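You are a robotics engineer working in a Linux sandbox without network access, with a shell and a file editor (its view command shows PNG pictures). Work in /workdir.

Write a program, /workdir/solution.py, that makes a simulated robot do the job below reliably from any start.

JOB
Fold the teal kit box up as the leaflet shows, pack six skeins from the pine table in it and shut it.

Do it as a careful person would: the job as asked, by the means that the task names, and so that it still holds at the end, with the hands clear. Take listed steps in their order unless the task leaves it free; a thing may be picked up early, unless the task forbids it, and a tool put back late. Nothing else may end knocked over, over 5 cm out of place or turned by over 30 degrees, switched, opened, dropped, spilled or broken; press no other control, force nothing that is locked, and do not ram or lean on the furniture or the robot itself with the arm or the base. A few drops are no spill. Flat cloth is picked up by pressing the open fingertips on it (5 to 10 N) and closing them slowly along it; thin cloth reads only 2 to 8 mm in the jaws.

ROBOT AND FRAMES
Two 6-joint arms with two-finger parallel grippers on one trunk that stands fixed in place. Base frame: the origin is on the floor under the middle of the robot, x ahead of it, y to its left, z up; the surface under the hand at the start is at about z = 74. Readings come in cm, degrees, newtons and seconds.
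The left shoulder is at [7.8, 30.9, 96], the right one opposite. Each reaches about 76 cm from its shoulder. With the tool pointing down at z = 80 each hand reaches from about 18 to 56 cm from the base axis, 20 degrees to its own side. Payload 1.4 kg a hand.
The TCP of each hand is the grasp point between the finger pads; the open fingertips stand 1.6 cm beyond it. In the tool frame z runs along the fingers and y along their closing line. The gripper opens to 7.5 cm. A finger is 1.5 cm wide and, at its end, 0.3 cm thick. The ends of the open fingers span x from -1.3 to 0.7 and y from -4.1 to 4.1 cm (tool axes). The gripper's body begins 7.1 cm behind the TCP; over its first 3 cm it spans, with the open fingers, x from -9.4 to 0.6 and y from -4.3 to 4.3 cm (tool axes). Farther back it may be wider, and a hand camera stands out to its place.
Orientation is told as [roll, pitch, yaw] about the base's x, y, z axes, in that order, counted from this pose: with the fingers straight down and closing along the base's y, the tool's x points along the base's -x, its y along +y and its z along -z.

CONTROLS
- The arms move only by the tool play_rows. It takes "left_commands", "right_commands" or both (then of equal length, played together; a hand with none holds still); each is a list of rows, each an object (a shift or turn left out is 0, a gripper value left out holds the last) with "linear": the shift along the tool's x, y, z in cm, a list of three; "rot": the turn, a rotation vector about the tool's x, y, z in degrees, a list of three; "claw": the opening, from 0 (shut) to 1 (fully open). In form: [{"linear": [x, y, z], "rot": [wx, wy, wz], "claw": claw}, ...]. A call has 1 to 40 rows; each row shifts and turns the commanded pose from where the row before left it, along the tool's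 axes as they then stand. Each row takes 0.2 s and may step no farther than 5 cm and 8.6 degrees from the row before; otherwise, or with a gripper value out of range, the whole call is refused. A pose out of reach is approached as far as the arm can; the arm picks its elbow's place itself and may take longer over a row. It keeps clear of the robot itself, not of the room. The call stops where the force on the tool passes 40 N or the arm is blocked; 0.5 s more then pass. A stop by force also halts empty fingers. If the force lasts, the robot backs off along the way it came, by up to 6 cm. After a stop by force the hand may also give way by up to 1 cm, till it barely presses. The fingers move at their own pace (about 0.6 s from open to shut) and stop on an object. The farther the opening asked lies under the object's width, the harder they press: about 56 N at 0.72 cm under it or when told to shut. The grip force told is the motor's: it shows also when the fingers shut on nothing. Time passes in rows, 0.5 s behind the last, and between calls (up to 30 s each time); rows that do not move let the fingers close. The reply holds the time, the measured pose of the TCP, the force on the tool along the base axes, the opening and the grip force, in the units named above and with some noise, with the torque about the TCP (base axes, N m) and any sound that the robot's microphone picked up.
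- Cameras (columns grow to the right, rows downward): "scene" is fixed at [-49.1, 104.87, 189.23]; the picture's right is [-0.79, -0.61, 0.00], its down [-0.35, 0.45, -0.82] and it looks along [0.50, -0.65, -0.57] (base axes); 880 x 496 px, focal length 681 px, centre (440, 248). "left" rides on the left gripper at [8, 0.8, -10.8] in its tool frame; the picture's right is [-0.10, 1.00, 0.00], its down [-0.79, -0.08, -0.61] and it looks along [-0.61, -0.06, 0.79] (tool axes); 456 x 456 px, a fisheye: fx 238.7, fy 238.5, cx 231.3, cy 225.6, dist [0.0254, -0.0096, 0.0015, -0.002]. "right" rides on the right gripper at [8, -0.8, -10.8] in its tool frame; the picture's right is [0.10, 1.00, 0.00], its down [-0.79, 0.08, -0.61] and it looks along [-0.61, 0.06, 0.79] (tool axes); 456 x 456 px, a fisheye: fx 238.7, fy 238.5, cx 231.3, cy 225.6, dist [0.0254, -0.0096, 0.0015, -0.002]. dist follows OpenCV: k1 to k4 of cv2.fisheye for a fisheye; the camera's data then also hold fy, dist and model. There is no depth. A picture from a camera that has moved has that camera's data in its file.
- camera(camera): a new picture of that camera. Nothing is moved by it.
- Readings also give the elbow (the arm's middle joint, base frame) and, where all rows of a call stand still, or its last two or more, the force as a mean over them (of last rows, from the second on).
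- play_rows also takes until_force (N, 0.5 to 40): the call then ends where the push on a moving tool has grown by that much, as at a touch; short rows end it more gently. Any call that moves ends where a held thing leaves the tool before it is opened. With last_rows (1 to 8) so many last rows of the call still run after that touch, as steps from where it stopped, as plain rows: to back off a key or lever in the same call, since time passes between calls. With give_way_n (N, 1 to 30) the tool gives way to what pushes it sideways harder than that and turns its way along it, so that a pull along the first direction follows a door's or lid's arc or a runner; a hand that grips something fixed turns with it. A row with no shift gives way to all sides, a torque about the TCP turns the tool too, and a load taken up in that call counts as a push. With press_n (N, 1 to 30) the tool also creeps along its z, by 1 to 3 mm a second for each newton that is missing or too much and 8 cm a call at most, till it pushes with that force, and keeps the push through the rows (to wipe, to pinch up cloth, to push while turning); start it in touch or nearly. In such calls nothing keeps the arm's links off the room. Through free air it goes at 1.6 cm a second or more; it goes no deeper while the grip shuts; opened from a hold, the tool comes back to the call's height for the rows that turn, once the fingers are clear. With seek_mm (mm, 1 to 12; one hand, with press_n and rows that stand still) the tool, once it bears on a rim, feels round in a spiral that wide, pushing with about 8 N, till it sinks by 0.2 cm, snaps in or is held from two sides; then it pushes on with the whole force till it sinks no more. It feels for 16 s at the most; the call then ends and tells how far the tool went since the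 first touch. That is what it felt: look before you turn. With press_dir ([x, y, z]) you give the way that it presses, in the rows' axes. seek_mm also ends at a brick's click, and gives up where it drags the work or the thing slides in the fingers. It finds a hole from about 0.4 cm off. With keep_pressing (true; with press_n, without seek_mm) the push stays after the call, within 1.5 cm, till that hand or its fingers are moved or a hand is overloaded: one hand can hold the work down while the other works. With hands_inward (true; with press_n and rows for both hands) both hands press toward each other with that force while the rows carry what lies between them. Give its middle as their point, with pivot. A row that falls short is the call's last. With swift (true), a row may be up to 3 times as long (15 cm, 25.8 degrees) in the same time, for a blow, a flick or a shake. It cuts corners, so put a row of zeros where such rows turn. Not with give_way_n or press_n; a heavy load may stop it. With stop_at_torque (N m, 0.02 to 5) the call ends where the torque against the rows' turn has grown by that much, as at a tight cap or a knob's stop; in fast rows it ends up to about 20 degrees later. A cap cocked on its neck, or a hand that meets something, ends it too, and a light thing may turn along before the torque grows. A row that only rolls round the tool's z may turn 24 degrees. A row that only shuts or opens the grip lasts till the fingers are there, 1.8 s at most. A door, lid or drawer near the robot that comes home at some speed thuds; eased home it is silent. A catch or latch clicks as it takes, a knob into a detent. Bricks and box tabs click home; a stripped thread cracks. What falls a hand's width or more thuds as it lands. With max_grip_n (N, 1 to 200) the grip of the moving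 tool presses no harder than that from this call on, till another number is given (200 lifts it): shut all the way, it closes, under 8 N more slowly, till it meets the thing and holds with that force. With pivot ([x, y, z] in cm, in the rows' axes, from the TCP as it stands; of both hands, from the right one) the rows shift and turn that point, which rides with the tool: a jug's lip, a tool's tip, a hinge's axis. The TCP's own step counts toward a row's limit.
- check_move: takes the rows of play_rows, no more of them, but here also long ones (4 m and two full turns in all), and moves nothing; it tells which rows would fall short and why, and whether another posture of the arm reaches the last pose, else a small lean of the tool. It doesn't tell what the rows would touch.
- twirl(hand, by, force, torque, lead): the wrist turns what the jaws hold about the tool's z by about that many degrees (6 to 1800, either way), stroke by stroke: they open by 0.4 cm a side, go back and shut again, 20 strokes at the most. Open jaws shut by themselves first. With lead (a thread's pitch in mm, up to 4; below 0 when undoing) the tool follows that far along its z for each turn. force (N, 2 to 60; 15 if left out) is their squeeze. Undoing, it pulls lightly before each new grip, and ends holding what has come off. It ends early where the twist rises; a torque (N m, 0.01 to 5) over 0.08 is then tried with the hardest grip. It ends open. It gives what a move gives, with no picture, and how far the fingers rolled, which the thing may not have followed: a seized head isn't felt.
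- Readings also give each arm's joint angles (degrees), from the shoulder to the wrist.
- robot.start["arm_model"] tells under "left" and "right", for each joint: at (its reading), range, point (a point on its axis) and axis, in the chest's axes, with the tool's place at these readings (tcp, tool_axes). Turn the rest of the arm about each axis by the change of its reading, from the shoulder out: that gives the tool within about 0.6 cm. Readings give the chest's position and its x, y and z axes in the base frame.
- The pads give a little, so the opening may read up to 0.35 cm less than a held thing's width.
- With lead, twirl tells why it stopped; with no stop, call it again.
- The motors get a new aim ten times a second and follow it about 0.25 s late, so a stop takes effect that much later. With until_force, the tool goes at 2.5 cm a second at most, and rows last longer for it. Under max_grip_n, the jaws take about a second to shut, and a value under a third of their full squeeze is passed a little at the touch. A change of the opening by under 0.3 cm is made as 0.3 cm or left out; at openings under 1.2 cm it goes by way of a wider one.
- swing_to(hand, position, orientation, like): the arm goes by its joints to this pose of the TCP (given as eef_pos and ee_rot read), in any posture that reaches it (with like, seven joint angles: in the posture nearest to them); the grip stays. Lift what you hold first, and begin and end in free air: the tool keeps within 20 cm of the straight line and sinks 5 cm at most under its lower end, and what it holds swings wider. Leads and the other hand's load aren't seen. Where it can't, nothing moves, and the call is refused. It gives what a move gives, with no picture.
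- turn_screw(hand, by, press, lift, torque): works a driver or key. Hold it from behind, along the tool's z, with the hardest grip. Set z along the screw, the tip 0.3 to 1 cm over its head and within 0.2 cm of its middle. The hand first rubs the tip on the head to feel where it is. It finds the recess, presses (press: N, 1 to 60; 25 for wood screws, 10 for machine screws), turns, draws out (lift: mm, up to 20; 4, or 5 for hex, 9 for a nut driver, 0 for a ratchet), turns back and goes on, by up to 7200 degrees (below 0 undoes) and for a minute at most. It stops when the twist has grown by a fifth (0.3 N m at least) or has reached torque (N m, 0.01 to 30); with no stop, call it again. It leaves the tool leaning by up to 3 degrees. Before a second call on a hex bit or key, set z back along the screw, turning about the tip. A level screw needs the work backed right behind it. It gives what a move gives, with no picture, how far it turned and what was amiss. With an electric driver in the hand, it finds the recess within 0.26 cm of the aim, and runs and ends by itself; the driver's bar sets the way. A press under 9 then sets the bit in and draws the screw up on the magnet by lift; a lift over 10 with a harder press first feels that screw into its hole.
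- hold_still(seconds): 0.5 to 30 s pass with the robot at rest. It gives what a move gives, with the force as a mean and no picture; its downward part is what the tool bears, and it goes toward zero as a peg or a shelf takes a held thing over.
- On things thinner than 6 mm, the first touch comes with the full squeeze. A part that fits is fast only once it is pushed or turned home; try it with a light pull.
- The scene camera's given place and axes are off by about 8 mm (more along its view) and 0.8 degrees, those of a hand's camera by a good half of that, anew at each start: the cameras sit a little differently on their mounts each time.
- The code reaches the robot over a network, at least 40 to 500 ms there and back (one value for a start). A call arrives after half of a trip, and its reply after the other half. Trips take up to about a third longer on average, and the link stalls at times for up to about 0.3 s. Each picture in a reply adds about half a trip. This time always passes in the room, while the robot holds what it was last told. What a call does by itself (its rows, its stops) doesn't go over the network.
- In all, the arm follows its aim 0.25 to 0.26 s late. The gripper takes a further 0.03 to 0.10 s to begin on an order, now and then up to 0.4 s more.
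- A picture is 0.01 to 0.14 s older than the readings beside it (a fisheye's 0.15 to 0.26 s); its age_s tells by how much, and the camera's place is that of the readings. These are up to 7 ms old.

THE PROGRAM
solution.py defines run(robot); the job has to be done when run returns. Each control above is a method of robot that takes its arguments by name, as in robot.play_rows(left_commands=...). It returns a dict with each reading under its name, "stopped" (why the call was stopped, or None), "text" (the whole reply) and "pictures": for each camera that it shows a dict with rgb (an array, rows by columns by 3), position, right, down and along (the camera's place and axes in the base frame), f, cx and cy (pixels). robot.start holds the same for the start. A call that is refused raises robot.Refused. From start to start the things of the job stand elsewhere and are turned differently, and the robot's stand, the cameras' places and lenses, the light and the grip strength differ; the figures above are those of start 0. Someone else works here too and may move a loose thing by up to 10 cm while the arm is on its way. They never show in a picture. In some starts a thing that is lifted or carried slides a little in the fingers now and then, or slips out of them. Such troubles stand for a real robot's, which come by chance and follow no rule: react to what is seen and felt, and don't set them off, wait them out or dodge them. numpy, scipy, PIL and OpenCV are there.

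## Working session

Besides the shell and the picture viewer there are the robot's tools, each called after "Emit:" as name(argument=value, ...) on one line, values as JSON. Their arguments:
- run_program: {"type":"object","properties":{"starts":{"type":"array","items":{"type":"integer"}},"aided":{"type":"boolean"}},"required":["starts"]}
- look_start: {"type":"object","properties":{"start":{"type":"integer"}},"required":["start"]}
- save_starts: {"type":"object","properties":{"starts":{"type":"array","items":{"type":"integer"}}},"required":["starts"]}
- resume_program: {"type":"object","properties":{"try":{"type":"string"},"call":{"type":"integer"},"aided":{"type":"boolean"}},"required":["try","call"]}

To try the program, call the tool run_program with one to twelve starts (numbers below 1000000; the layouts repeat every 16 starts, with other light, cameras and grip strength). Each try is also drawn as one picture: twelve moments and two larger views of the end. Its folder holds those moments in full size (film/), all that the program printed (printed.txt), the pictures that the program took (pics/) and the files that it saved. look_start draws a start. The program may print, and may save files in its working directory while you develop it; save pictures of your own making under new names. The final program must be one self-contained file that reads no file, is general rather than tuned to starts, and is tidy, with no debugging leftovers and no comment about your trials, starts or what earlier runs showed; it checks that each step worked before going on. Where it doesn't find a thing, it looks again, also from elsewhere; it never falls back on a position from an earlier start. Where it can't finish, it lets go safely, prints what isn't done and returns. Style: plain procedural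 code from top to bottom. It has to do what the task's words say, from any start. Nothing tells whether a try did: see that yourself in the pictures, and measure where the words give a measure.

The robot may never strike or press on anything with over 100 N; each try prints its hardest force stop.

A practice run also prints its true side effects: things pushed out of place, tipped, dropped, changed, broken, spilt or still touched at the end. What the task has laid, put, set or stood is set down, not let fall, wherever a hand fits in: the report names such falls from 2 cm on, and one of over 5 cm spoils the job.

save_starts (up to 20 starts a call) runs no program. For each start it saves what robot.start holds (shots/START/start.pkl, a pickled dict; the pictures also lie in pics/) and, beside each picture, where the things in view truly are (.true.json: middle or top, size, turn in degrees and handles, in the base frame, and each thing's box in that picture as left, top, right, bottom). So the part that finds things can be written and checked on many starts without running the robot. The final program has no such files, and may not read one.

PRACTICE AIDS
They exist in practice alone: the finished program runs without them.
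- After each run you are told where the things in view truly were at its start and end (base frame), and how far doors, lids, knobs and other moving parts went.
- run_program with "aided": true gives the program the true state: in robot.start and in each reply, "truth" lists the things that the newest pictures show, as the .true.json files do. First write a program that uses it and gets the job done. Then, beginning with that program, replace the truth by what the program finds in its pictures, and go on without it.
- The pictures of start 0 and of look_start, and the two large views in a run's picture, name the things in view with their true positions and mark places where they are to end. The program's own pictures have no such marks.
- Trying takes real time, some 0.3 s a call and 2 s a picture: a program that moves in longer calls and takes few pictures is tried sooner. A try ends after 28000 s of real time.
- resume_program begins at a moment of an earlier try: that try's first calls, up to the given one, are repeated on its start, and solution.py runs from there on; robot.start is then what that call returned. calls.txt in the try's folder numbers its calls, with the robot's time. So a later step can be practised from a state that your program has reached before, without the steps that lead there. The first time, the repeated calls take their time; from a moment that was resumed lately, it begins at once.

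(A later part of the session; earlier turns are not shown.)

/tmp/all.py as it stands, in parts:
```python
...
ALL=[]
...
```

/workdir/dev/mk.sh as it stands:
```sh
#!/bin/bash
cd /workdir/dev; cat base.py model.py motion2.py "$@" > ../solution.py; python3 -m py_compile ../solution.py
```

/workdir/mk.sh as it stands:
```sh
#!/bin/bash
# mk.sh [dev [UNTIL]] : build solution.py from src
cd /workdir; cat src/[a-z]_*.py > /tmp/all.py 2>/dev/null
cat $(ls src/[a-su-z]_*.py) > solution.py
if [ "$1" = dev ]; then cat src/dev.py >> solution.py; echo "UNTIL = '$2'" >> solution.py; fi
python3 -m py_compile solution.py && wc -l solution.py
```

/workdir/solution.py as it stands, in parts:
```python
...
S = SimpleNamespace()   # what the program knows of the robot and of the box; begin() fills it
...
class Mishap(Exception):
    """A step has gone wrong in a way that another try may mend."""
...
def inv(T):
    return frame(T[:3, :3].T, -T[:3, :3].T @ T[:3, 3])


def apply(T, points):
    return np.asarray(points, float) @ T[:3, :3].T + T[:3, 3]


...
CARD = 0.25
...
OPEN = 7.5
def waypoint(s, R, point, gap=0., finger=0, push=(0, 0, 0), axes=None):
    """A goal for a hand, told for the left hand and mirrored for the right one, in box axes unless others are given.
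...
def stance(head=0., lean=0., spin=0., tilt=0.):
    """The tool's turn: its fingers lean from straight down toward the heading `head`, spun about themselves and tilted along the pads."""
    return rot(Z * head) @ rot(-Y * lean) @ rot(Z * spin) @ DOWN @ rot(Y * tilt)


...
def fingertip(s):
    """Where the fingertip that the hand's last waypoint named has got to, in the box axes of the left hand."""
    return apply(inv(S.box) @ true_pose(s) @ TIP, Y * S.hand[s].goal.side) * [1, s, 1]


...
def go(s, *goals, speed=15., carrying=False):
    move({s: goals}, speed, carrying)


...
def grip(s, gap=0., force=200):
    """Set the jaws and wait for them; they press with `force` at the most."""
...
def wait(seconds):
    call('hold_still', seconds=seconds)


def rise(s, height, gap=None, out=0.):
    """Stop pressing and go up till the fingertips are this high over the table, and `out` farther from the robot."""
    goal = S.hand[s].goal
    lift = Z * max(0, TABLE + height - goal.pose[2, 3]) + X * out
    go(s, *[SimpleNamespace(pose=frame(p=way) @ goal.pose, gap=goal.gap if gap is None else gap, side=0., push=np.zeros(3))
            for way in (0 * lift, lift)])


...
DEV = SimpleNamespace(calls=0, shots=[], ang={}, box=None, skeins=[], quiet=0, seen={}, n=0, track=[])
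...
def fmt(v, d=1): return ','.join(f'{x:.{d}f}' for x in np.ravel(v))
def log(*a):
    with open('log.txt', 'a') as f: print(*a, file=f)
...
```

```bash
cd /workdir && grep "MARK fold_flap" runs/085_start5[03]/log.txt | cut -c1-100; cat > x/drop.py <<'E'
_lay_in = lay_in
DROPS = [None, None, (2.5, 9.2), None, (0, 10.6), None, (1, 3), None, (-2, 8.4)]
def lay_in(s, spot, lean):
    d = DROPS.pop(0) if DROPS else None
    if d is None: return _lay_in(s, spot, lean)
    at = lambda x, y, h: waypoint(s, stance(0, min(lean, 12)), [x + .35, y, CARD + 1.3 + h])
    if fingertip(s)[1] > 15.5: go(s, at(d[0], 15.5, 5.3), carrying=True)
    else: rise(s, 6.9)
    go(s, at(*d, 5.3), carrying=True); grip(s, OPEN); wait(2); log('   DROP', d)
    raise Mishap('dropped')
_packed2 = packed_skeins
def packed_skeins(s):
    f = _packed2(s); log('   ALL', *[fmt(np.r_[apply(inv(S.box), p[:3]), p[3]]) for p in DEV.skeins]); return f
E
./mk.sh dev one && cat x/drop.py >> solution.py
```

```text
runs/085_start50/log.txt:MARK fold_flap call 552 time 956.2 | sR=90 feR=90 beR=89 sL=90 beL=90 feL=9
runs/085_start53/log.txt:MARK fold_flap call 549 time 970.6 | sR=90 feR=90 beR=90 sL=89 beL=90 feL=9
1894 solution.py
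```

Emit:
resume_program(try="085_start53", call=549, aided=true)

```text
start 53: the program ran to its end; ended at 1599 s after 464 calls; force stops 0; side effects: skein was let fall 4 cm into its place; picture: runs/089_start53/film.png
truly, at the start (base frame, cm): teal kit box middle [47.1, -2.3, 74.1], turned -88.0 degrees; skein middle [30.9, 13.0, 75.3], turned 147.0 degrees; teal kit box inside top [47.2, -2.3, 74.3], turned -88.0 degrees; skein middle [44.4, 17.7, 75.3], turned -140.0 degrees; skein middle [52.2, -22.7, 75.3], turned 16.0 degrees; skein middle [38.3, -24.4, 75.3], turned -21.0 degrees; skein middle [28.9, -29.2, 75.3], turned -46.0 degrees; skein middle [53.7, 18.0, 75.3], turned -116.0 degrees; teal kit box left front ear middle [37.2, 9.3, 74.1], turned to -0.0 degrees (shut 90.0, open 0.0); teal kit box inner wall middle [32.5, -2.8, 74.1], turned to 0.0 degrees (shut 90.0, open 0.0); teal kit box wall top middle [35.1, -2.7, 74.1], turned to -0.0 degrees (shut 90.0, open 0.0); teal kit box front wall middle [37.8, -2.6, 74.1], turned to -0.0 degrees (shut 90.0, open 0.0); teal kit box left side middle [46.6, 9.7, 74.1], turned to 0.0 degrees (shut 90.0, open 0.0); teal kit box right front ear middle [38.0, -14.6, 74.1], turned to -0.0 degrees (shut 90.0, open 0.0); leaf pair middle [32.5, 31.8, 79.5], turned 0.0 degrees; teal kit box right side middle [47.5, -14.3, 74.1], turned to 0.0 degrees (shut 90.0, open 0.0)
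truly, at the end (base frame, cm): teal kit box middle [34.3, 0.7, 74.1], turned -89.0 degrees; skein middle [37.2, 0.7, 75.6], turned 147.0 degrees; teal kit box inside top [34.5, 0.7, 74.3], turned -89.0 degrees; skein middle [34.8, -11.3, 76.4], turned 1.0 degrees; skein middle [30.6, 6.4, 76.6], turned -51.0 degrees; skein middle [37.2, -5.6, 75.6], turned 17.0 degrees; skein middle [36.9, 6.7, 75.6], turned -116.0 degrees; skein middle [30.7, 0.4, 75.6], turned -133.0 degrees; leaf pair middle [32.5, 31.8, 79.5], turned 0.0 degrees; leaf pair middle [32.5, 37.0, 79.5], turned 0.0 degrees; leaf pair middle [32.5, 42.2, 79.5], turned 0.0 degrees; teal kit box left side middle [34.2, 10.4, 76.5], turned to 88.7 degrees (shut 90.0, open 0.0); leaf stand middle [32.5, 42.2, 75.5], turned -90.0 degrees; teal kit box right side middle [34.5, -9.0, 76.5], turned to 89.9 degrees (shut 90.0, open 0.0); teal kit box left lid wing middle [48.3, 9.9, 83.2], turned to 94.1 degrees (shut 90.0, open 0.0); leaf pair middle [32.5, 47.4, 79.5], turned 0.0 degrees
truly, parts that move: teal kit box left front ear turns from 90 (shut) to 0 (open) degrees: -0 at the start, -77.1 to 150.7 on the way, 89.6 at the end; teal kit box inner wall turns from 90 (shut) to 0 (open) degrees: 0 at the start, 0 to 111.7 on the way, 98.3 at the end; teal kit box wall top turns from 90 (shut) to 0 (open) degrees: -0 at the start, -0.4 to 98.3 on the way, 80.7 at the end; teal kit box front wall turns from 90 (shut) to 0 (open) degrees: -0 at the start, -0 to 90.6 on the way, 89.5 at the end; teal kit box left side turns from 90 (shut) to 0 (open) degrees: 0 at the start, 0 to 160.3 on the way, 88.7 at the end; teal kit box right front ear turns from 90 (shut) to 0 (open) degrees: -0 at the start, -75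 to 150.6 on the way, 89.6 at the end; teal kit box right side turns from 90 (shut) to 0 (open) degrees: 0 at the start, 0 to 159.7 on the way, 89.9 at the end; teal kit box left back ear turns from 90 (shut) to 0 (open) degrees: 0 at the start, -77 to 151.4 on the way, 89.9 at the end
GAVE UP GiveUp('only 5 skeins were found')
```

```bash
cd /workdir && r=$(ls -d runs/* | tail -1); echo $r; grep -E "DROP|ALL|INSIDE|BACKOFF|GAVE|FINI|SKEINS|TEXT" $r/log.txt | sed 's/ true.*//' | grep -v "dropped" | cut -c1-170
```

```text
runs/089_start53
   INSIDE
   ALL -4.5,19.4,1.3,0.0 -4.7,-36.3,1.3,0.0 2.7,19.3,1.3,0.0 0.7,-28.5,1.3,0.0 -6.0,-29.7,1.3,0.0 19.5,17.2,1.3,0.0
   SKEINS 28.7,-29.4 29.7,20.1 30.0,-35.9 35.4,-28.0 36.9,20.1 53.4,18.0
   INSIDE 2.8,5.8,0.3
   ALL -4.5,18.9,1.3,0.0 -4.3,-36.8,1.3,0.0 2.7,18.9,1.3,0.0 1.1,-28.9,1.3,0.0 2.8,5.8,1.6,0.0 -5.6,-30.2,1.3,0.0
   SKEINS 28.7,-29.4 29.7,20.2 30.0,-35.9 35.4,-28.0 36.9,20.1
   INSIDE 3.0,-5.5,-0.4 2.8,6.5,-0.7
   ALL -4.7,19.3,1.3,0.0 -3.8,-36.4,1.3,0.0 2.5,19.4,1.3,0.0 3.0,-5.5,1.6,0.0 2.6,6.1,1.6,0.0 -5.3,-29.8,1.3,0.0
   SKEINS 28.7,-29.3 29.7,20.2 29.9,-35.9 36.9,20.1
   DROP (2.5, 9.2)
   INSIDE 2.6,5.6,0.9 2.2,7.2,3.6 2.8,-5.8,0.1
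   ALL -4.4,19.2,1.3,0.0 -4.5,-36.5,1.3,0.0 2.2,8.2,5.4,49.0 2.9,-5.7,1.6,0.0 2.7,5.9,1.6,0.0 -5.8,-29.8,1.3,0.0
   INSIDE -2.8,5.7,0.7 2.8,5.9,-0.1 2.8,-5.9,-0.1
   ALL -4.4,19.1,1.3,0.0 -4.5,-36.6,1.3,0.0 -3.6,5.7,2.6,41.0 2.9,-5.8,1.6,0.0 2.7,5.8,1.6,0.0 -5.8,-30.0,1.3,0.0
   SKEINS 28.7,-29.4 29.7,20.2 30.0,-36.0
   DROP (0, 10.6)
   INSIDE -2.9,5.9,0.7 2.9,-5.5,0.2 2.6,6.2,0.0
   ALL -4.7,19.2,1.3,0.0 0.5,-12.0,2.4,90.0 -3.7,5.8,2.6,41.0 3.0,-5.5,1.6,0.0 2.6,6.1,1.6,0.0 -5.3,-29.9,1.3,0.0
   SKEINS 28.7,-29.4 29.7,20.2
   INSIDE -2.7,5.6,0.8 2.8,5.8,0.2 3.0,-0.3,0.1 2.8,-6.5,0.1
   ALL 3.0,-0.2,1.6,0.0 0.4,-12.1,2.4,90.0 -3.6,5.6,2.6,41.0 2.9,-6.5,1.6,0.0 2.7,5.8,1.6,0.0 -5.8,-30.0,1.3,0.0
   SKEINS 28.7,-29.4 34.9,-10.7
   BACKOFF Mishap('the skein is not where it was')
   INSIDE -2.9,5.8,0.8 2.9,-6.1,0.2 3.0,0.1,0.1 2.7,6.3,-0.0
   ALL 3.0,0.1,1.6,0.0 0.6,-11.9,2.4,90.0 -3.7,5.8,2.6,41.0 3.0,-6.2,1.6,0.0 2.6,6.1,1.6,0.0 -5.3,-29.8,1.3,0.0
   SKEINS 28.7,-29.3
   DROP (1, 3)
   INSIDE -2.9,-2.7,0.2 -2.9,6.2,-0.1 3.1,-6.1,-0.3 3.1,0.3,-0.5 2.8,6.6,-0.7
   ALL 3.0,0.1,1.6,0.0 0.6,-11.9,2.4,90.0 -3.7,5.8,2.6,41.0 3.0,-6.2,1.6,0.0 2.6,6.1,1.6,0.0 -3.4,-2.9,2.4,154.0
   INSIDE -3.6,-0.1,-0.3 -2.9,6.1,0.2 3.0,-6.2,-0.1 3.1,0.2,-0.3 2.7,6.5,-0.5
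   ALL 3.0,0.1,1.6,0.0 0.7,-11.9,2.4,90.0 -3.7,5.7,2.6,41.0 3.0,-6.2,1.6,0.0 2.6,6.1,1.6,0.0 -3.5,-0.3,1.6,180.0
   SKEINS
GAVE UP GiveUp('only 5 skeins were found')
```

```bash
cd /workdir && ./mk.sh dev
```

```text
1894 solution.py
```

Emit:
run_program(starts=[60,61,62,63,64,65,66,67,68,69,70,71], aided=true)

```text
start 60: the program ran to its end; ended at 1485 s after 796 calls; force stops 0; side effects: none; picture: runs/090_start60/film.png
truly, at the start (base frame, cm): teal kit box middle [43.7, -4.8, 74.1], turned -82.0 degrees; skein middle [48.4, 17.5, 75.3], turned -141.0 degrees; teal kit box inside top [43.9, -4.8, 74.3], turned -82.0 degrees; skein middle [38.5, -29.1, 75.3], turned -38.0 degrees; skein middle [61.2, 16.5, 75.3], turned -87.0 degrees; skein middle [49.5, -33.5, 75.3], turned 11.0 degrees; skein middle [27.2, -27.0, 75.3], turned -55.0 degrees; skein middle [37.1, 18.2, 75.3], turned 175.0 degrees; leaf pair middle [32.5, 47.4, 79.5], turned 0.0 degrees; leaf pair middle [32.5, 52.6, 79.5], turned 0.0 degrees; leaf pair middle [32.5, 42.2, 79.5], turned 0.0 degrees; teal kit box right front ear middle [35.9, -18.0, 74.1], turned to -0.0 degrees (shut 90.0, open 0.0); leaf pair middle [32.5, 37.0, 79.5], turned 0.0 degrees; white planter middle [44.5, 54.5, 76.7], turned -90.0 degrees; leaf stand middle [32.5, 42.2, 75.5], turned -90.0 degrees; teal kit box right side middle [45.3, -16.7, 74.1], turned to 0.0 degrees (shut 90.0, open 0.0)
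truly, at the end (base frame, cm): teal kit box inside top [34.3, 0.5, 74.3], turned -91.0 degrees; leaf pair middle [32.5, 31.8, 79.5], turned 0.0 degrees; leaf pair middle [32.5, 37.0, 79.5], turned 0.0 degrees; leaf pair middle [32.5, 42.2, 79.5], turned 0.0 degrees; teal kit box left side middle [34.3, 10.1, 76.5], turned to 90.2 degrees (shut 90.0, open 0.0); teal kit box left lid wing middle [34.8, 9.6, 76.7], turned to 91.2 degrees (shut 90.0, open 0.0); leaf stand middle [32.5, 42.2, 75.5], turned -90.0 degrees; teal kit box right side middle [33.9, -9.2, 76.5], turned to 89.7 degrees (shut 90.0, open 0.0); leaf pair middle [32.5, 47.4, 79.5], turned 0.0 degrees; leaf pair middle [32.5, 52.6, 79.5], turned 0.0 degrees; teal kit box wall top middle [27.5, 0.6, 78.9], turned to 82.3 degrees (shut 90.0, open 0.0); teal kit box lid middle [34.8, 0.4, 78.5], turned to 95.4 degrees (shut 90.0, open 0.0); teal kit box inner wall middle [27.9, 0.6, 76.6], turned to 96.8 degrees (shut 90.0, open 0.0); teal kit box front wall middle [27.2, 0.6, 76.5], turned to 89.4 degrees (shut 90.0, open 0.0); teal kit box lid flap middle [28.3, 0.6, 76.3], turned to 84.2 degrees (shut 90.0, open 0.0); teal kit box back wall middle [41.1, 0.3, 76.5], turned to 87.5 degrees (shut 90.0, open 0.0)
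truly, parts that move: teal kit box right front ear turns from 90 (shut) to 0 (open) degrees: -0 at the start, -76.4 to 151.4 on the way, 89.6 at the end; teal kit box right side turns from 90 (shut) to 0 (open) degrees: 0 at the start, 0 to 160.1 on the way, 89.7 at the end; teal kit box wall top turns from 90 (shut) to 0 (open) degrees: -0 at the start, -0.2 to 97.9 on the way, 82.3 at the end; teal kit box front wall turns from 90 (shut) to 0 (open) degrees: -0 at the start, -0 to 90.6 on the way, 89.4 at the end; teal kit box inner wall turns from 90 (shut) to 0 (open) degrees: -0 at the start, -0 to 111.8 on the way, 96.8 at the end; teal kit box left side turns from 90 (shut) to 0 (open) degrees: 0 at the start, 0 to 160.1 on the way, 90.2 at the end; teal kit box left front ear turns from 90 (shut) to 0 (open) degrees: -0 at the start, -76.2 to 151.4 on the way, 89.6 at the end; teal kit box left back ear turns from 90 (shut) to 0 (open) degrees: 0 at the start, -76.2 to 150.8 on the way, 89.4 at the end

start 61: the program ran to its end; ended at 1423 s after 790 calls; force stops 0; side effects: none; picture: runs/090_start61/film.png
truly, at the start (base frame, cm): teal kit box middle [39.3, -2.9, 74.1], turned -81.0 degrees; skein middle [27.8, -26.4, 75.3], turned -69.0 degrees; teal kit box inside top [39.4, -2.9, 74.3], turned -81.0 degrees; skein middle [54.0, 23.6, 75.3], turned -97.0 degrees; skein middle [27.9, 20.9, 75.3], turned -180.0 degrees; skein middle [47.5, -26.8, 75.3], turned 8.0 degrees; skein middle [44.5, 20.1, 75.3], turned -111.0 degrees; skein middle [38.9, -27.1, 75.3], turned -27.0 degrees; leaf pair middle [27.5, 42.0, 79.5], turned 0.0 degrees; leaf pair middle [27.5, 47.2, 79.5], turned 0.0 degrees; teal kit box right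 front ear middle [31.9, -16.3, 74.1], turned to -0.0 degrees (shut 90.0, open 0.0); leaf pair middle [27.5, 36.8, 79.5], turned 0.0 degrees; leaf pair middle [27.5, 52.4, 79.5], turned 0.0 degrees; teal kit box right side middle [41.2, -14.7, 74.1], turned to 0.0 degrees (shut 90.0, open 0.0); leaf stand middle [27.5, 47.2, 75.5], turned -90.0 degrees; leaf pair middle [27.5, 57.6, 79.5], turned 0.0 degrees
truly, at the end (base frame, cm): teal kit box inside top [34.5, 0.1, 74.3], turned -89.0 degrees; leaf pair middle [27.5, 36.8, 79.5], turned 0.0 degrees; leaf pair middle [27.5, 42.0, 79.5], turned 0.0 degrees; teal kit box right side middle [34.5, -9.6, 76.5], turned to 89.4 degrees (shut 90.0, open 0.0); teal kit box left side middle [34.1, 9.7, 76.5], turned to 90.2 degrees (shut 90.0, open 0.0); teal kit box left lid wing middle [34.5, 9.2, 76.9], turned to 94.2 degrees (shut 90.0, open 0.0); leaf pair middle [27.5, 47.2, 79.5], turned 0.0 degrees; leaf stand middle [27.5, 47.2, 75.5], turned -90.0 degrees; leaf pair middle [27.5, 52.4, 79.5], turned 0.0 degrees; teal kit box wall top middle [27.7, -0.1, 78.9], turned to 80.7 degrees (shut 90.0, open 0.0); teal kit box lid middle [35.0, 0.1, 78.7], turned to 93.9 degrees (shut 90.0, open 0.0); teal kit box lid flap middle [28.5, -0.1, 76.6], turned to 85.8 degrees (shut 90.0, open 0.0); teal kit box inner wall middle [28.1, -0.1, 76.6], turned to 98.3 degrees (shut 90.0, open 0.0); teal kit box front wall middle [27.4, -0.1, 76.5], turned to 89.5 degrees (shut 90.0, open 0.0); teal kit box back wall middle [41.3, 0.2, 76.5], turned to 87.4 degrees (shut 90.0, open 0.0); leaf pair middle [27.5, 57.6, 79.5], turned 0.0 degrees
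truly, parts that move: teal kit box right front ear turns from 90 (shut) to 0 (open) degrees: -0 at the start, -76.2 to 151.3 on the way, 89.6 at the end; teal kit box right side turns from 90 (shut) to 0 (open) degrees: 0 at the start, 0 to 160.1 on the way, 89.4 at the end; teal kit box front wall turns from 90 (shut) to 0 (open) degrees: -0 at the start, -0 to 90.6 on the way, 89.5 at the end; teal kit box wall top turns from 90 (shut) to 0 (open) degrees: -0 at the start, -0 to 98.4 on the way, 80.7 at the end; teal kit box inner wall turns from 90 (shut) to 0 (open) degrees: -0 at the start, -0 to 110.9 on the way, 98.3 at the end; teal kit box left side turns from 90 (shut) to 0 (open) degrees: 0 at the start, 0 to 160 on the way, 90.2 at the end; teal kit box left front ear turns from 90 (shut) to 0 (open) degrees: -0 at the start, -76 to 151.2 on the way, 89.6 at the end; teal kit box left back ear turns from 90 (shut) to 0 (open) degrees: 0 at the start, -76 to 150.9 on the way, 89.4 at the end

start 62: the program ran to its end; ended at 1297 s after 757 calls; force stops 0; side effects: none; picture: runs/090_start62/film.png
truly, at the start (base frame, cm): teal kit box middle [37.6, -0.9, 74.1], turned -81.0 degrees; skein middle [39.2, -24.3, 75.3], turned -27.0 degrees; teal kit box inside top [37.8, -0.9, 74.3], turned -81.0 degrees; skein middle [47.1, -21.5, 75.3], turned 6.0 degrees; skein middle [30.0, -23.0, 75.3], turned -75.0 degrees; skein middle [53.0, 19.8, 75.3], turned -93.0 degrees; skein middle [29.1, 19.1, 75.3], turned -178.0 degrees; skein middle [40.4, 20.4, 75.3], turned -125.0 degrees; leaf pair middle [27.5, 47.2, 79.5], turned 0.0 degrees; leaf pair middle [27.5, 42.0, 79.5], turned 0.0 degrees; leaf pair middle [27.5, 52.4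, 79.5], turned 0.0 degrees; leaf pair middle [27.5, 36.8, 79.5], turned 0.0 degrees; teal kit box right side middle [39.6, -12.8, 74.1], turned to 0.0 degrees (shut 90.0, open 0.0); teal kit box right front ear middle [30.2, -14.3, 74.1], turned to -0.0 degrees (shut 90.0, open 0.0); leaf stand middle [27.5, 47.2, 75.5], turned -90.0 degrees; leaf pair middle [27.5, 57.6, 79.5], turned 0.0 degrees
truly, at the end (base frame, cm): teal kit box inside top [34.4, 0.3, 74.3], turned -89.0 degrees; leaf pair middle [27.5, 36.8, 79.5], turned 0.0 degrees; leaf pair middle [27.5, 42.0, 79.5], turned 0.0 degrees; teal kit box left side middle [34.0, 9.9, 76.5], turned to 89.7 degrees (shut 90.0, open 0.0); teal kit box left lid wing middle [34.5, 9.4, 76.7], turned to 94.3 degrees (shut 90.0, open 0.0); teal kit box right side middle [34.5, -9.4, 76.5], turned to 90.0 degrees (shut 90.0, open 0.0); leaf pair middle [27.5, 47.2, 79.5], turned 0.0 degrees; leaf stand middle [27.5, 47.2, 75.5], turned -90.0 degrees; leaf pair middle [27.5, 52.4, 79.5], turned 0.0 degrees; teal kit box lid middle [34.9, 0.3, 78.5], turned to 95.4 degrees (shut 90.0, open 0.0); teal kit box wall top middle [27.6, 0.1, 78.9], turned to 80.9 degrees (shut 90.0, open 0.0); teal kit box inner wall middle [28.0, 0.1, 76.6], turned to 98.2 degrees (shut 90.0, open 0.0); teal kit box lid flap middle [28.5, 0.1, 76.3], turned to 84.2 degrees (shut 90.0, open 0.0); teal kit box front wall middle [27.3, 0.1, 76.5], turned to 89.5 degrees (shut 90.0, open 0.0); teal kit box back wall middle [41.2, 0.5, 76.5], turned to 87.5 degrees (shut 90.0, open 0.0); leaflet middle [63.3, -39.5, 87.3], turned -94.0 degrees
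truly, parts that move: teal kit box right side turns from 90 (shut) to 0 (open) degrees: 0 at the start, 0 to 160 on the way, 90 at the end; teal kit box right front ear turns from 90 (shut) to 0 (open) degrees: -0 at the start, -76 to 151.3 on the way, 89.6 at the end; teal kit box right back ear turns from 90 (shut) to 0 (open) degrees: 0 at the start, -75.9 to 151.4 on the way, 89.4 at the end; teal kit box left side turns from 90 (shut) to 0 (open) degrees: 0 at the start, 0 to 160.1 on the way, 89.7 at the end; teal kit box front wall turns from 90 (shut) to 0 (open) degrees: -0 at the start, -0 to 90.6 on the way, 89.5 at the end; teal kit box left front ear turns from 90 (shut) to 0 (open) degrees: -0 at the start, -76.3 to 150.8 on the way, 89.6 at the end; teal kit box left back ear turns from 90 (shut) to 0 (open) degrees: 0 at the start, -76.3 to 151 on the way, 89.4 at the end; teal kit box back wall turns from 90 (shut) to 0 (open) degrees: -0 at the start, -0.9 to 90.5 on the way, 87.5 at the end

start 63: the program ran to its end; ended at 1371 s after 773 calls; force stops 0; side effects: none; picture: runs/090_start63/film.png
truly, at the start (base frame, cm): teal kit box middle [43.9, 3.3, 74.1], turned -80.0 degrees; skein middle [49.0, -23.9, 75.3], turned 23.0 degrees; teal kit box inside top [44.1, 3.3, 74.3], turned -80.0 degrees; skein middle [55.5, 25.9, 75.3], turned -87.0 degrees; skein middle [38.5, -22.6, 75.3], turned -45.0 degrees; skein middle [34.8, 25.8, 75.3], turned 178.0 degrees; skein middle [29.4, -16.7, 75.3], turned -39.0 degrees; skein middle [44.5, 26.0, 75.3], turned -138.0 degrees; leaf pair middle [32.5, 52.2, 79.5], turned 0.0 degrees; leaf pair middle [32.5, 57.4, 79.5], turned 0.0 degrees; leaf pair middle [32.5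, 47.0, 79.5], turned 0.0 degrees; leaf pair middle [32.5, 62.6, 79.5], turned 0.0 degrees; leaf stand middle [32.5, 52.2, 75.5], turned -90.0 degrees; leaf pair middle [32.5, 41.8, 79.5], turned 0.0 degrees; white planter middle [44.5, 64.5, 76.7], turned -90.0 degrees; teal kit box right front ear middle [36.6, -10.2, 74.1], turned to -0.0 degrees (shut 90.0, open 0.0)
truly, at the end (base frame, cm): teal kit box inside top [34.5, 0.2, 74.3], turned -89.0 degrees; leaf pair middle [32.5, 41.8, 79.5], turned 0.0 degrees; teal kit box left side middle [34.2, 9.9, 76.5], turned to 89.9 degrees (shut 90.0, open 0.0); teal kit box left lid wing middle [34.7, 9.3, 76.8], turned to 93.8 degrees (shut 90.0, open 0.0); teal kit box right side middle [34.5, -9.5, 76.5], turned to 89.6 degrees (shut 90.0, open 0.0); leaf pair middle [32.5, 47.0, 79.5], turned 0.0 degrees; leaf pair middle [32.5, 52.2, 79.5], turned 0.0 degrees; teal kit box lid middle [35.1, 0.2, 78.6], turned to 94.7 degrees (shut 90.0, open 0.0); teal kit box wall top middle [27.8, 0.1, 78.9], turned to 80.8 degrees (shut 90.0, open 0.0); leaf stand middle [32.5, 52.2, 75.5], turned -90.0 degrees; teal kit box inner wall middle [28.1, 0.1, 76.6], turned to 98.2 degrees (shut 90.0, open 0.0); teal kit box lid flap middle [28.6, 0.1, 76.4], turned to 84.9 degrees (shut 90.0, open 0.0); teal kit box front wall middle [27.4, 0.1, 76.5], turned to 89.5 degrees (shut 90.0, open 0.0); teal kit box back wall middle [41.4, 0.3, 76.5], turned to 87.5 degrees (shut 90.0, open 0.0); leaf pair middle [32.5, 57.4, 79.5], turned 0.0 degrees; long flipper middle [29.2, -58.0, 74.9], turned -94.0 degrees
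truly, parts that move: teal kit box right front ear turns from 90 (shut) to 0 (open) degrees: -0 at the start, -76.7 to 150.6 on the way, 89.6 at the end; teal kit box left front ear turns from 90 (shut) to 0 (open) degrees: -0 at the start, -76.3 to 151.2 on the way, 89.6 at the end; teal kit box left side turns from 90 (shut) to 0 (open) degrees: 0 at the start, 0 to 160.1 on the way, 89.9 at the end; teal kit box inner wall turns from 90 (shut) to 0 (open) degrees: -0 at the start, -0 to 111.8 on the way, 98.2 at the end; teal kit box wall top turns from 90 (shut) to 0 (open) degrees: -0 at the start, -0 to 98.3 on the way, 80.8 at the end; teal kit box front wall turns from 90 (shut) to 0 (open) degrees: -0 at the start, -0 to 90.6 on the way, 89.5 at the end; teal kit box left back ear turns from 90 (shut) to 0 (open) degrees: 0 at the start, -76.2 to 151 on the way, 89.4 at the end; teal kit box right side turns from 90 (shut) to 0 (open) degrees: 0 at the start, 0 to 160.2 on the way, 89.6 at the end

start 64: the program ran to its end; ended at 1639 s after 788 calls; force stops 0; side effects: none; picture: runs/090_start64/film.png
truly, at the start (base frame, cm): teal kit box middle [45.6, -8.0, 74.1], turned -67.0 degrees; skein middle [35.0, -28.5, 75.3], turned -88.0 degrees; teal kit box inside top [45.8, -8.0, 74.3], turned -67.0 degrees; skein middle [45.0, 17.9, 75.3], turned 171.0 degrees; skein middle [42.3, -30.1, 75.3], turned -27.0 degrees; skein middle [53.2, 16.0, 75.3], turned -110.0 degrees; skein middle [52.6, -27.5, 75.3], turned 31.0 degrees; skein middle [67.1, 16.0, 75.3], turned -102.0 degrees; leaf pair middle [37.5, 42.2, 79.5], turned 0.0 degrees; leaf pair middle [37.5, 47.4, 79.5], turned 0.0 degrees; leaf pair middle [37.5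, 37.0, 79.5], turned 0.0 degrees; leaf pair middle [37.5, 52.6, 79.5], turned 0.0 degrees; leaf stand middle [37.5, 42.2, 75.5], turned -90.0 degrees; leaf pair middle [37.5, 31.8, 79.5], turned 0.0 degrees; white planter middle [49.5, 54.5, 76.7], turned -90.0 degrees; long flipper middle [34.2, -68.0, 74.9], turned -94.0 degrees
truly, at the end (base frame, cm): teal kit box inside top [34.3, 0.8, 74.3], turned -90.0 degrees; leaf pair middle [37.5, 31.8, 79.5], turned 0.0 degrees; leaf pair middle [37.5, 37.0, 79.5], turned 0.0 degrees; leaf pair middle [37.5, 42.2, 79.5], turned 0.0 degrees; teal kit box left side middle [34.2, 10.4, 76.5], turned to 91.2 degrees (shut 90.0, open 0.0); teal kit box left lid wing middle [34.6, 9.8, 76.8], turned to 95.9 degrees (shut 90.0, open 0.0); teal kit box right side middle [34.2, -8.9, 76.5], turned to 89.6 degrees (shut 90.0, open 0.0); leaf stand middle [37.5, 42.2, 75.5], turned -90.0 degrees; leaf pair middle [37.5, 47.4, 79.5], turned 0.0 degrees; teal kit box wall top middle [27.6, 0.8, 78.9], turned to 82.9 degrees (shut 90.0, open 0.0); teal kit box lid middle [34.9, 0.8, 78.6], turned to 94.8 degrees (shut 90.0, open 0.0); leaf pair middle [37.5, 52.6, 79.5], turned 0.0 degrees; teal kit box inner wall middle [28.0, 0.8, 76.6], turned to 96.2 degrees (shut 90.0, open 0.0); teal kit box lid flap middle [28.4, 0.8, 76.4], turned to 84.8 degrees (shut 90.0, open 0.0); teal kit box front wall middle [27.2, 0.8, 76.5], turned to 89.4 degrees (shut 90.0, open 0.0); teal kit box back wall middle [41.2, 0.8, 76.5], turned to 87.5 degrees (shut 90.0, open 0.0)
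truly, parts that move: teal kit box left side turns from 90 (shut) to 0 (open) degrees: 0 at the start, 0 to 160.2 on the way, 91.2 at the end; teal kit box left back ear turns from 90 (shut) to 0 (open) degrees: 0 at the start, -76.7 to 150.9 on the way, 89.5 at the end; teal kit box right front ear turns from 90 (shut) to 0 (open) degrees: -0 at the start, -76.6 to 150.9 on the way, 89.6 at the end; teal kit box inner wall turns from 90 (shut) to 0 (open) degrees: -0 at the start, -0 to 109.7 on the way, 96.2 at the end; teal kit box wall top turns from 90 (shut) to 0 (open) degrees: -0 at the start, -0.4 to 98.2 on the way, 82.9 at the end; teal kit box front wall turns from 90 (shut) to 0 (open) degrees: -0 at the start, -0 to 90.6 on the way, 89.4 at the end; teal kit box left front ear turns from 90 (shut) to 0 (open) degrees: -0 at the start, -76.7 to 150.8 on the way, 89.6 at the end; teal kit box right side turns from 90 (shut) to 0 (open) degrees: 0 at the start, 0 to 160.2 on the way, 89.6 at the end

start 65: the program ran to its end; ended at 1977 s after 1183 calls; force stops 1, the hardest at 43 N; side effects: kit cake2 was dropped, not set down; skein was let fall 2 cm into its place; picture: runs/090_start65/film.png
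truly, at the start (base frame, cm): teal kit box middle [37.3, -3.4, 74.1], turned -81.0 degrees; skein middle [36.5, 20.0, 75.3], turned -168.0 degrees; teal kit box inside top [37.4, -3.4, 74.3], turned -81.0 degrees; skein middle [45.1, 20.4, 75.3], turned -124.0 degrees; skein middle [57.9, 20.7, 75.3], turned -76.0 degrees; skein middle [52.0, -22.5, 75.3], turned 23.0 degrees; skein middle [36.9, -27.2, 75.3], turned -85.0 degrees; skein middle [44.2, -25.5, 75.3], turned -23.0 degrees; leaf pair middle [32.5, 52.4, 79.5], turned 0.0 degrees; leaf pair middle [32.5, 47.2, 79.5], turned 0.0 degrees; leaf pair middle [32.5, 57.6, 79.5], turned 0.0 degrees; leaf pair middle [32.5, 42.0, 79.5], turned 0.0 degrees; leaf stand middle [32.5, 47.2, 75.5], turned -90.0 degrees; teal kit box right side middle [39.1, -15.3, 74.1], turned to 0.0 degrees (shut 90.0, open 0.0); teal kit box right front ear middle [29.7, -16.7, 74.1], turned to -0.0 degrees (shut 90.0, open 0.0); leaf pair middle [32.5, 36.8, 79.5], turned 0.0 degrees
truly, at the end (base frame, cm): teal kit box inside top [34.3, -0.1, 74.3], turned -90.0 degrees; leaf pair middle [32.5, 36.8, 79.5], turned 0.0 degrees; leaf pair middle [32.5, 42.0, 79.5], turned 0.0 degrees; teal kit box right side middle [34.1, -9.7, 76.5], turned to 89.4 degrees (shut 90.0, open 0.0); teal kit box left side middle [34.1, 9.6, 76.5], turned to 90.2 degrees (shut 90.0, open 0.0); teal kit box left lid wing middle [34.4, 9.1, 76.9], turned to 91.1 degrees (shut 90.0, open 0.0); leaf pair middle [32.5, 47.2, 79.5], turned 0.0 degrees; leaf stand middle [32.5, 47.2, 75.5], turned -90.0 degrees; leaf pair middle [32.5, 52.4, 79.5], turned 0.0 degrees; teal kit box lid middle [34.7, -0.1, 78.7], turned to 92.8 degrees (shut 90.0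, open 0.0); teal kit box wall top middle [27.5, -0.1, 78.9], turned to 80.0 degrees (shut 90.0, open 0.0); teal kit box inner wall middle [27.9, -0.1, 76.7], turned to 99.0 degrees (shut 90.0, open 0.0); teal kit box lid flap middle [28.3, -0.1, 76.6], turned to 87.2 degrees (shut 90.0, open 0.0); teal kit box front wall middle [27.2, -0.1, 76.5], turned to 89.5 degrees (shut 90.0, open 0.0); teal kit box back wall middle [41.0, 0.0, 76.5], turned to 88.8 degrees (shut 90.0, open 0.0); leaf pair middle [32.5, 57.6, 79.5], turned 0.0 degrees
truly, parts that move: teal kit box right side turns from 90 (shut) to 0 (open) degrees: 0 at the start, 0 to 160.2 on the way, 89.4 at the end; teal kit box right front ear turns from 90 (shut) to 0 (open) degrees: -0 at the start, -76.8 to 151 on the way, 89.6 at the end; teal kit box right back ear turns from 90 (shut) to 0 (open) degrees: 0 at the start, -76.8 to 151.1 on the way, 89.5 at the end; teal kit box front wall turns from 90 (shut) to 0 (open) degrees: -0 at the start, -0 to 90.6 on the way, 89.5 at the end; teal kit box wall top turns from 90 (shut) to 0 (open) degrees: -0 at the start, -0 to 98.3 on the way, 80 at the end; teal kit box left side turns from 90 (shut) to 0 (open) degrees: 0 at the start, 0 to 160.1 on the way, 90.2 at the end; teal kit box left front ear turns from 90 (shut) to 0 (open) degrees: -0 at the start, -76.5 to 150.7 on the way, 89.6 at the end; teal kit box left back ear turns from 90 (shut) to 0 (open) degrees: 0 at the start, -76.4 to 151.4 on the way, 89.5 at the end

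start 66: the program ran to its end; ended at 1529 s after 799 calls; force stops 0; side effects: none; picture: runs/090_start66/film.png
truly, at the start (base frame, cm): teal kit box middle [32.5, -4.9, 74.1], turned -97.0 degrees; skein middle [47.7, -28.4, 75.3], turned -8.0 degrees; teal kit box inside top [32.6, -4.9, 74.3], turned -97.0 degrees; skein middle [41.2, 15.8, 75.3], turned -141.0 degrees; skein middle [27.2, -29.0, 75.3], turned -44.0 degrees; skein middle [32.3, 14.8, 75.3], turned -171.0 degrees; skein middle [62.3, 9.3, 75.3], turned -82.0 degrees; skein middle [36.8, -28.5, 75.3], turned -7.0 degrees; leaf pair middle [27.5, 42.2, 79.5], turned 0.0 degrees; leaf pair middle [27.5, 47.4, 79.5], turned 0.0 degrees; leaf pair middle [27.5, 37.0, 79.5], turned 0.0 degrees; leaf pair middle [27.5, 52.6, 79.5], turned 0.0 degrees; leaf pair middle [27.5, 31.8, 79.5], turned 0.0 degrees; leaf stand middle [27.5, 42.2, 75.5], turned -90.0 degrees; white planter middle [39.5, 54.5, 76.7], turned -90.0 degrees; long flipper middle [24.2, -68.0, 74.9], turned -94.0 degrees
truly, at the end (base frame, cm): teal kit box inside top [34.3, 0.1, 74.3], turned -90.0 degrees; leaf pair middle [27.5, 31.8, 79.5], turned 0.0 degrees; leaf pair middle [27.5, 37.0, 79.5], turned 0.0 degrees; leaf pair middle [27.5, 42.2, 79.5], turned 0.0 degrees; teal kit box left side middle [34.2, 9.8, 76.5], turned to 89.7 degrees (shut 90.0, open 0.0); teal kit box right side middle [34.1, -9.5, 76.5], turned to 90.0 degrees (shut 90.0, open 0.0); teal kit box left lid wing middle [34.7, 9.2, 76.8], turned to 94.7 degrees (shut 90.0, open 0.0); leaf stand middle [27.5, 42.2, 75.5], turned -90.0 degrees; leaf pair middle [27.5, 47.4, 79.5], turned 0.0 degrees; leaf pair middle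 [27.5, 52.6, 79.5], turned 0.0 degrees; teal kit box wall top middle [27.5, 0.2, 78.9], turned to 81.5 degrees (shut 90.0, open 0.0); teal kit box lid middle [34.8, 0.1, 78.6], turned to 95.1 degrees (shut 90.0, open 0.0); teal kit box inner wall middle [27.9, 0.2, 76.6], turned to 97.6 degrees (shut 90.0, open 0.0); teal kit box lid flap middle [28.4, 0.2, 76.3], turned to 84.6 degrees (shut 90.0, open 0.0); teal kit box front wall middle [27.2, 0.2, 76.5], turned to 89.4 degrees (shut 90.0, open 0.0); teal kit box back wall middle [41.2, 0.1, 76.5], turned to 87.5 degrees (shut 90.0, open 0.0)
truly, parts that move: teal kit box left side turns from 90 (shut) to 0 (open) degrees: 0 at the start, 0 to 160.3 on the way, 89.7 at the end; teal kit box left front ear turns from 90 (shut) to 0 (open) degrees: -0 at the start, -76.9 to 151 on the way, 89.6 at the end; teal kit box right side turns from 90 (shut) to 0 (open) degrees: 0 at the start, 0 to 160 on the way, 90 at the end; teal kit box right back ear turns from 90 (shut) to 0 (open) degrees: 0 at the start, -75.9 to 151 on the way, 89.4 at the end; teal kit box right front ear turns from 90 (shut) to 0 (open) degrees: -0 at the start, -75.9 to 150.6 on the way, 89.6 at the end; teal kit box left back ear turns from 90 (shut) to 0 (open) degrees: 0 at the start, -76.9 to 151.2 on the way, 89.4 at the end; teal kit box back wall turns from 90 (shut) to 0 (open) degrees: -0 at the start, -1 to 90.5 on the way, 87.5 at the end; teal kit box left lid wing turns from 90 (shut) to 0 (open) degrees: 0 at the start, -0.7 to 163.3 on the way, 94.7 at the end

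start 67: the program ran to its end; ended at 1423 s after 814 calls; force stops 0; side effects: none; picture: runs/090_start67/film.png
truly, at the start (base frame, cm): teal kit box middle [39.6, -1.9, 74.1], turned -110.0 degrees; skein middle [29.2, -20.4, 75.3], turned -94.0 degrees; teal kit box inside top [39.7, -1.9, 74.3], turned -110.0 degrees; skein middle [50.9, -26.3, 75.3], turned 29.0 degrees; skein middle [28.3, 20.6, 75.3], turned -148.0 degrees; skein middle [40.6, -24.9, 75.3], turned -34.0 degrees; skein middle [48.2, 21.3, 75.3], turned -133.0 degrees; skein middle [69.5, 10.7, 75.3], turned -111.0 degrees; leaf pair middle [32.5, 52.4, 79.5], turned 0.0 degrees; leaf pair middle [32.5, 47.2, 79.5], turned 0.0 degrees; leaf pair middle [32.5, 57.6, 79.5], turned 0.0 degrees; leaf pair middle [32.5, 42.0, 79.5], turned 0.0 degrees; leaf stand middle [32.5, 47.2, 75.5], turned -90.0 degrees; leaf pair middle [32.5, 36.8, 79.5], turned 0.0 degrees; white planter middle [44.5, 59.5, 76.7], turned -90.0 degrees; long flipper middle [29.2, -63.0, 74.9], turned -94.0 degrees
truly, at the end (base frame, cm): teal kit box inside top [34.2, 1.0, 74.3], turned -90.0 degrees; leaf pair middle [32.5, 36.8, 79.5], turned 0.0 degrees; leaf pair middle [32.5, 42.0, 79.5], turned 0.0 degrees; teal kit box left side middle [33.9, 10.6, 76.5], turned to 89.7 degrees (shut 90.0, open 0.0); teal kit box left lid wing middle [34.4, 10.0, 76.7], turned to 94.6 degrees (shut 90.0, open 0.0); teal kit box right side middle [34.1, -8.7, 76.5], turned to 89.7 degrees (shut 90.0, open 0.0); leaf pair middle [32.5, 47.2, 79.5], turned 0.0 degrees; leaf stand middle [32.5, 47.2, 75.5], turned -90.0 degrees; leaf pair middle [32.5, 52.4, 79.5], turned 0.0 degrees; teal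 kit box lid middle [34.7, 1.0, 78.5], turned to 95.2 degrees (shut 90.0, open 0.0); teal kit box wall top middle [27.4, 0.9, 78.9], turned to 81.0 degrees (shut 90.0, open 0.0); teal kit box inner wall middle [27.8, 0.9, 76.6], turned to 98.0 degrees (shut 90.0, open 0.0); teal kit box lid flap middle [28.2, 0.9, 76.3], turned to 84.4 degrees (shut 90.0, open 0.0); teal kit box front wall middle [27.1, 0.9, 76.5], turned to 89.5 degrees (shut 90.0, open 0.0); teal kit box back wall middle [41.0, 1.0, 76.5], turned to 87.7 degrees (shut 90.0, open 0.0); leaf pair middle [32.5, 57.6, 79.5], turned 0.0 degrees
truly, parts that move: teal kit box left front ear turns from 90 (shut) to 0 (open) degrees: -0 at the start, -76.3 to 150.7 on the way, 89.6 at the end; teal kit box left side turns from 90 (shut) to 0 (open) degrees: 0 at the start, 0 to 160.1 on the way, 89.7 at the end; teal kit box right side turns from 90 (shut) to 0 (open) degrees: 0 at the start, 0 to 160.2 on the way, 89.7 at the end; teal kit box right back ear turns from 90 (shut) to 0 (open) degrees: 0 at the start, -76.5 to 150.5 on the way, 89.7 at the end; teal kit box right front ear turns from 90 (shut) to 0 (open) degrees: -0 at the start, -76.6 to 151.7 on the way, 89.6 at the end; teal kit box front wall turns from 90 (shut) to 0 (open) degrees: -0 at the start, -0 to 90.6 on the way, 89.5 at the end; teal kit box wall top turns from 90 (shut) to 0 (open) degrees: -0 at the start, -0.3 to 98.3 on the way, 81 at the end; teal kit box inner wall turns from 90 (shut) to 0 (open) degrees: -0 at the start, -0 to 109.5 on the way, 98 at the end

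start 68: the program ran to its end; ended at 1709 s after 854 calls; force stops 0; side effects: none; picture: runs/090_start68/film.png
truly, at the start (base frame, cm): teal kit box middle [41.4, -5.2, 74.1], turned -118.0 degrees; skein middle [61.7, 10.8, 75.3], turned -101.0 degrees; teal kit box inside top [41.6, -5.3, 74.3], turned -118.0 degrees; skein middle [39.4, -27.3, 75.3], turned -83.0 degrees; skein middle [64.7, 3.4, 75.3], turned -172.0 degrees; skein middle [47.4, -33.9, 75.3], turned -48.0 degrees; skein middle [56.2, -31.9, 75.3], turned 17.0 degrees; skein middle [45.4, 17.5, 75.3], turned 161.0 degrees; teal kit box left front ear middle [38.7, 9.8, 74.1], turned to -0.0 degrees (shut 90.0, open 0.0); teal kit box inner wall middle [28.5, 1.6, 74.1], turned to -0.0 degrees (shut 90.0, open 0.0); teal kit box wall top middle [30.9, 0.4, 74.1], turned to -0.0 degrees (shut 90.0, open 0.0); teal kit box front wall middle [33.2, -0.9, 74.1], turned to -0.0 degrees (shut 90.0, open 0.0); teal kit box left side middle [47.1, 5.4, 74.1], turned to 0.0 degrees (shut 90.0, open 0.0); leaf pair middle [37.5, 31.8, 79.5], turned 0.0 degrees; teal kit box right side middle [35.8, -15.8, 74.1], turned to 0.0 degrees (shut 90.0, open 0.0); teal kit box right back ear middle [43.9, -20.2, 74.1], turned to 0.0 degrees (shut 90.0, open 0.0)
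truly, at the end (base frame, cm): teal kit box inside top [34.4, 1.1, 74.3], turned -93.0 degrees; leaf pair middle [37.5, 31.8, 79.5], turned 0.0 degrees; leaf pair middle [37.5, 37.0, 79.5], turned 0.0 degrees; leaf pair middle [37.5, 42.2, 79.5], turned 0.0 degrees; teal kit box left side middle [34.8, 10.7, 76.5], turned to 89.7 degrees (shut 90.0, open 0.0); teal kit box left lid wing middle [35.2, 10.2, 76.7], turned to 92.6 degrees (shut 90.0, open 0.0); leaf stand middle [37.5, 42.2, 75.5], turned -90.0 degrees; teal kit box right side middle [33.6, -8.5, 76.5], turned to 90.1 degrees (shut 90.0, open 0.0); leaf pair middle [37.5, 47.4, 79.5], turned 0.0 degrees; teal kit box wall top middle [27.6, 1.5, 78.9], turned to 81.4 degrees (shut 90.0, open 0.0); teal kit box lid middle [34.9, 1.0, 78.5], turned to 95.4 degrees (shut 90.0, open 0.0); teal kit box inner wall middle [28.0, 1.5, 76.6], turned to 97.7 degrees (shut 90.0, open 0.0); leaf pair middle [37.5, 52.6, 79.5], turned 0.0 degrees; teal kit box front wall middle [27.3, 1.5, 76.5], turned to 89.5 degrees (shut 90.0, open 0.0); teal kit box lid flap middle [28.4, 1.4, 76.3], turned to 84.2 degrees (shut 90.0, open 0.0); teal kit box back wall middle [41.2, 0.7, 76.5], turned to 87.5 degrees (shut 90.0, open 0.0)
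truly, parts that move: teal kit box left front ear turns from 90 (shut) to 0 (open) degrees: -0 at the start, -73.7 to 151.5 on the way, 89.6 at the end; teal kit box inner wall turns from 90 (shut) to 0 (open) degrees: -0 at the start, -0 to 110.5 on the way, 97.7 at the end; teal kit box wall top turns from 90 (shut) to 0 (open) degrees: -0 at the start, -0 to 98.5 on the way, 81.4 at the end; teal kit box front wall turns from 90 (shut) to 0 (open) degrees: -0 at the start, -0 to 90.6 on the way, 89.5 at the end; teal kit box left side turns from 90 (shut) to 0 (open) degrees: 0 at the start, 0 to 159.3 on the way, 89.7 at the end; teal kit box right side turns from 90 (shut) to 0 (open) degrees: 0 at the start, 0 to 159.6 on the way, 90.1 at the end; teal kit box right back ear turns from 90 (shut) to 0 (open) degrees: 0 at the start, -74.7 to 151.3 on the way, 89.4 at the end; teal kit box right front ear turns from 90 (shut) to 0 (open) degrees: -0 at the start, -74.8 to 151.2 on the way, 89.6 at the end

start 69: the program ran to its end; ended at 1371 s after 774 calls; force stops 0; side effects: none; picture: runs/090_start69/film.png
truly, at the start (base frame, cm): teal kit box middle [47.1, -2.3, 74.1], turned -88.0 degrees; skein middle [30.9, 13.0, 75.3], turned 147.0 degrees; teal kit box inside top [47.2, -2.3, 74.3], turned -88.0 degrees; skein middle [44.4, 17.7, 75.3], turned -140.0 degrees; skein middle [52.2, -22.7, 75.3], turned 16.0 degrees; skein middle [38.3, -24.4, 75.3], turned -21.0 degrees; skein middle [28.9, -29.2, 75.3], turned -46.0 degrees; skein middle [53.7, 18.0, 75.3], turned -116.0 degrees; teal kit box right front ear middle [38.0, -14.6, 74.1], turned to -0.0 degrees (shut 90.0, open 0.0); leaf pair middle [32.5, 42.2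, 79.5], turned 0.0 degrees; leaf pair middle [32.5, 47.4, 79.5], turned 0.0 degrees; teal kit box right side middle [47.5, -14.3, 74.1], turned to 0.0 degrees (shut 90.0, open 0.0); leaf pair middle [32.5, 37.0, 79.5], turned 0.0 degrees; leaf pair middle [32.5, 52.6, 79.5], turned 0.0 degrees; teal kit box wall top middle [35.1, -2.7, 74.1], turned to -0.0 degrees (shut 90.0, open 0.0); teal kit box front wall middle [37.8, -2.6, 74.1], turned to -0.0 degrees (shut 90.0, open 0.0)
truly, at the end (base frame, cm): teal kit box inside top [34.4, 0.5, 74.3], turned -90.0 degrees; leaf pair middle [32.5, 31.8, 79.5], turned 0.0 degrees; leaf pair middle [32.5, 37.0, 79.5], turned 0.0 degrees; leaf pair middle [32.5, 42.2, 79.5], turned 0.0 degrees; teal kit box left side middle [34.2, 10.1, 76.5], turned to 89.6 degrees (shut 90.0, open 0.0); teal kit box left lid wing middle [34.7, 9.5, 76.8], turned to 94.6 degrees (shut 90.0, open 0.0); leaf stand middle [32.5, 42.2, 75.5], turned -90.0 degrees; teal kit box right side middle [34.3, -9.2, 76.5], turned to 89.6 degrees (shut 90.0, open 0.0); leaf pair middle [32.5, 47.4, 79.5], turned 0.0 degrees; leaf pair middle [32.5, 52.6, 79.5], turned 0.0 degrees; teal kit box wall top middle [27.6, 0.5, 78.9], turned to 81.0 degrees (shut 90.0, open 0.0); teal kit box lid middle [35.0, 0.5, 78.6], turned to 95.1 degrees (shut 90.0, open 0.0); teal kit box inner wall middle [28.0, 0.5, 76.6], turned to 98.0 degrees (shut 90.0, open 0.0); teal kit box lid flap middle [28.5, 0.5, 76.3], turned to 84.6 degrees (shut 90.0, open 0.0); teal kit box front wall middle [27.3, 0.5, 76.5], turned to 89.5 degrees (shut 90.0, open 0.0); teal kit box back wall middle [41.3, 0.5, 76.5], turned to 87.5 degrees (shut 90.0, open 0.0)
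truly, parts that move: teal kit box right front ear turns from 90 (shut) to 0 (open) degrees: -0 at the start, -75.3 to 150.8 on the way, 89.6 at the end; teal kit box right side turns from 90 (shut) to 0 (open) degrees: 0 at the start, 0 to 159.8 on the way, 89.6 at the end; teal kit box wall top turns from 90 (shut) to 0 (open) degrees: -0 at the start, -0.1 to 98.2 on the way, 81 at the end; teal kit box front wall turns from 90 (shut) to 0 (open) degrees: -0 at the start, -0 to 90.6 on the way, 89.5 at the end; teal kit box left front ear turns from 90 (shut) to 0 (open) degrees: -0 at the start, -76.1 to 150.8 on the way, 89.6 at the end; teal kit box left side turns from 90 (shut) to 0 (open) degrees: 0 at the start, 0 to 160 on the way, 89.6 at the end; teal kit box inner wall turns from 90 (shut) to 0 (open) degrees: 0 at the start, 0 to 112 on the way, 98 at the end; teal kit box left back ear turns from 90 (shut) to 0 (open) degrees: 0 at the start, -76.1 to 151.6 on the way, 89.7 at the end

start 70: the program ran to its end; ended at 1526 s after 802 calls; force stops 0; side effects: none; picture: runs/090_start70/film.png
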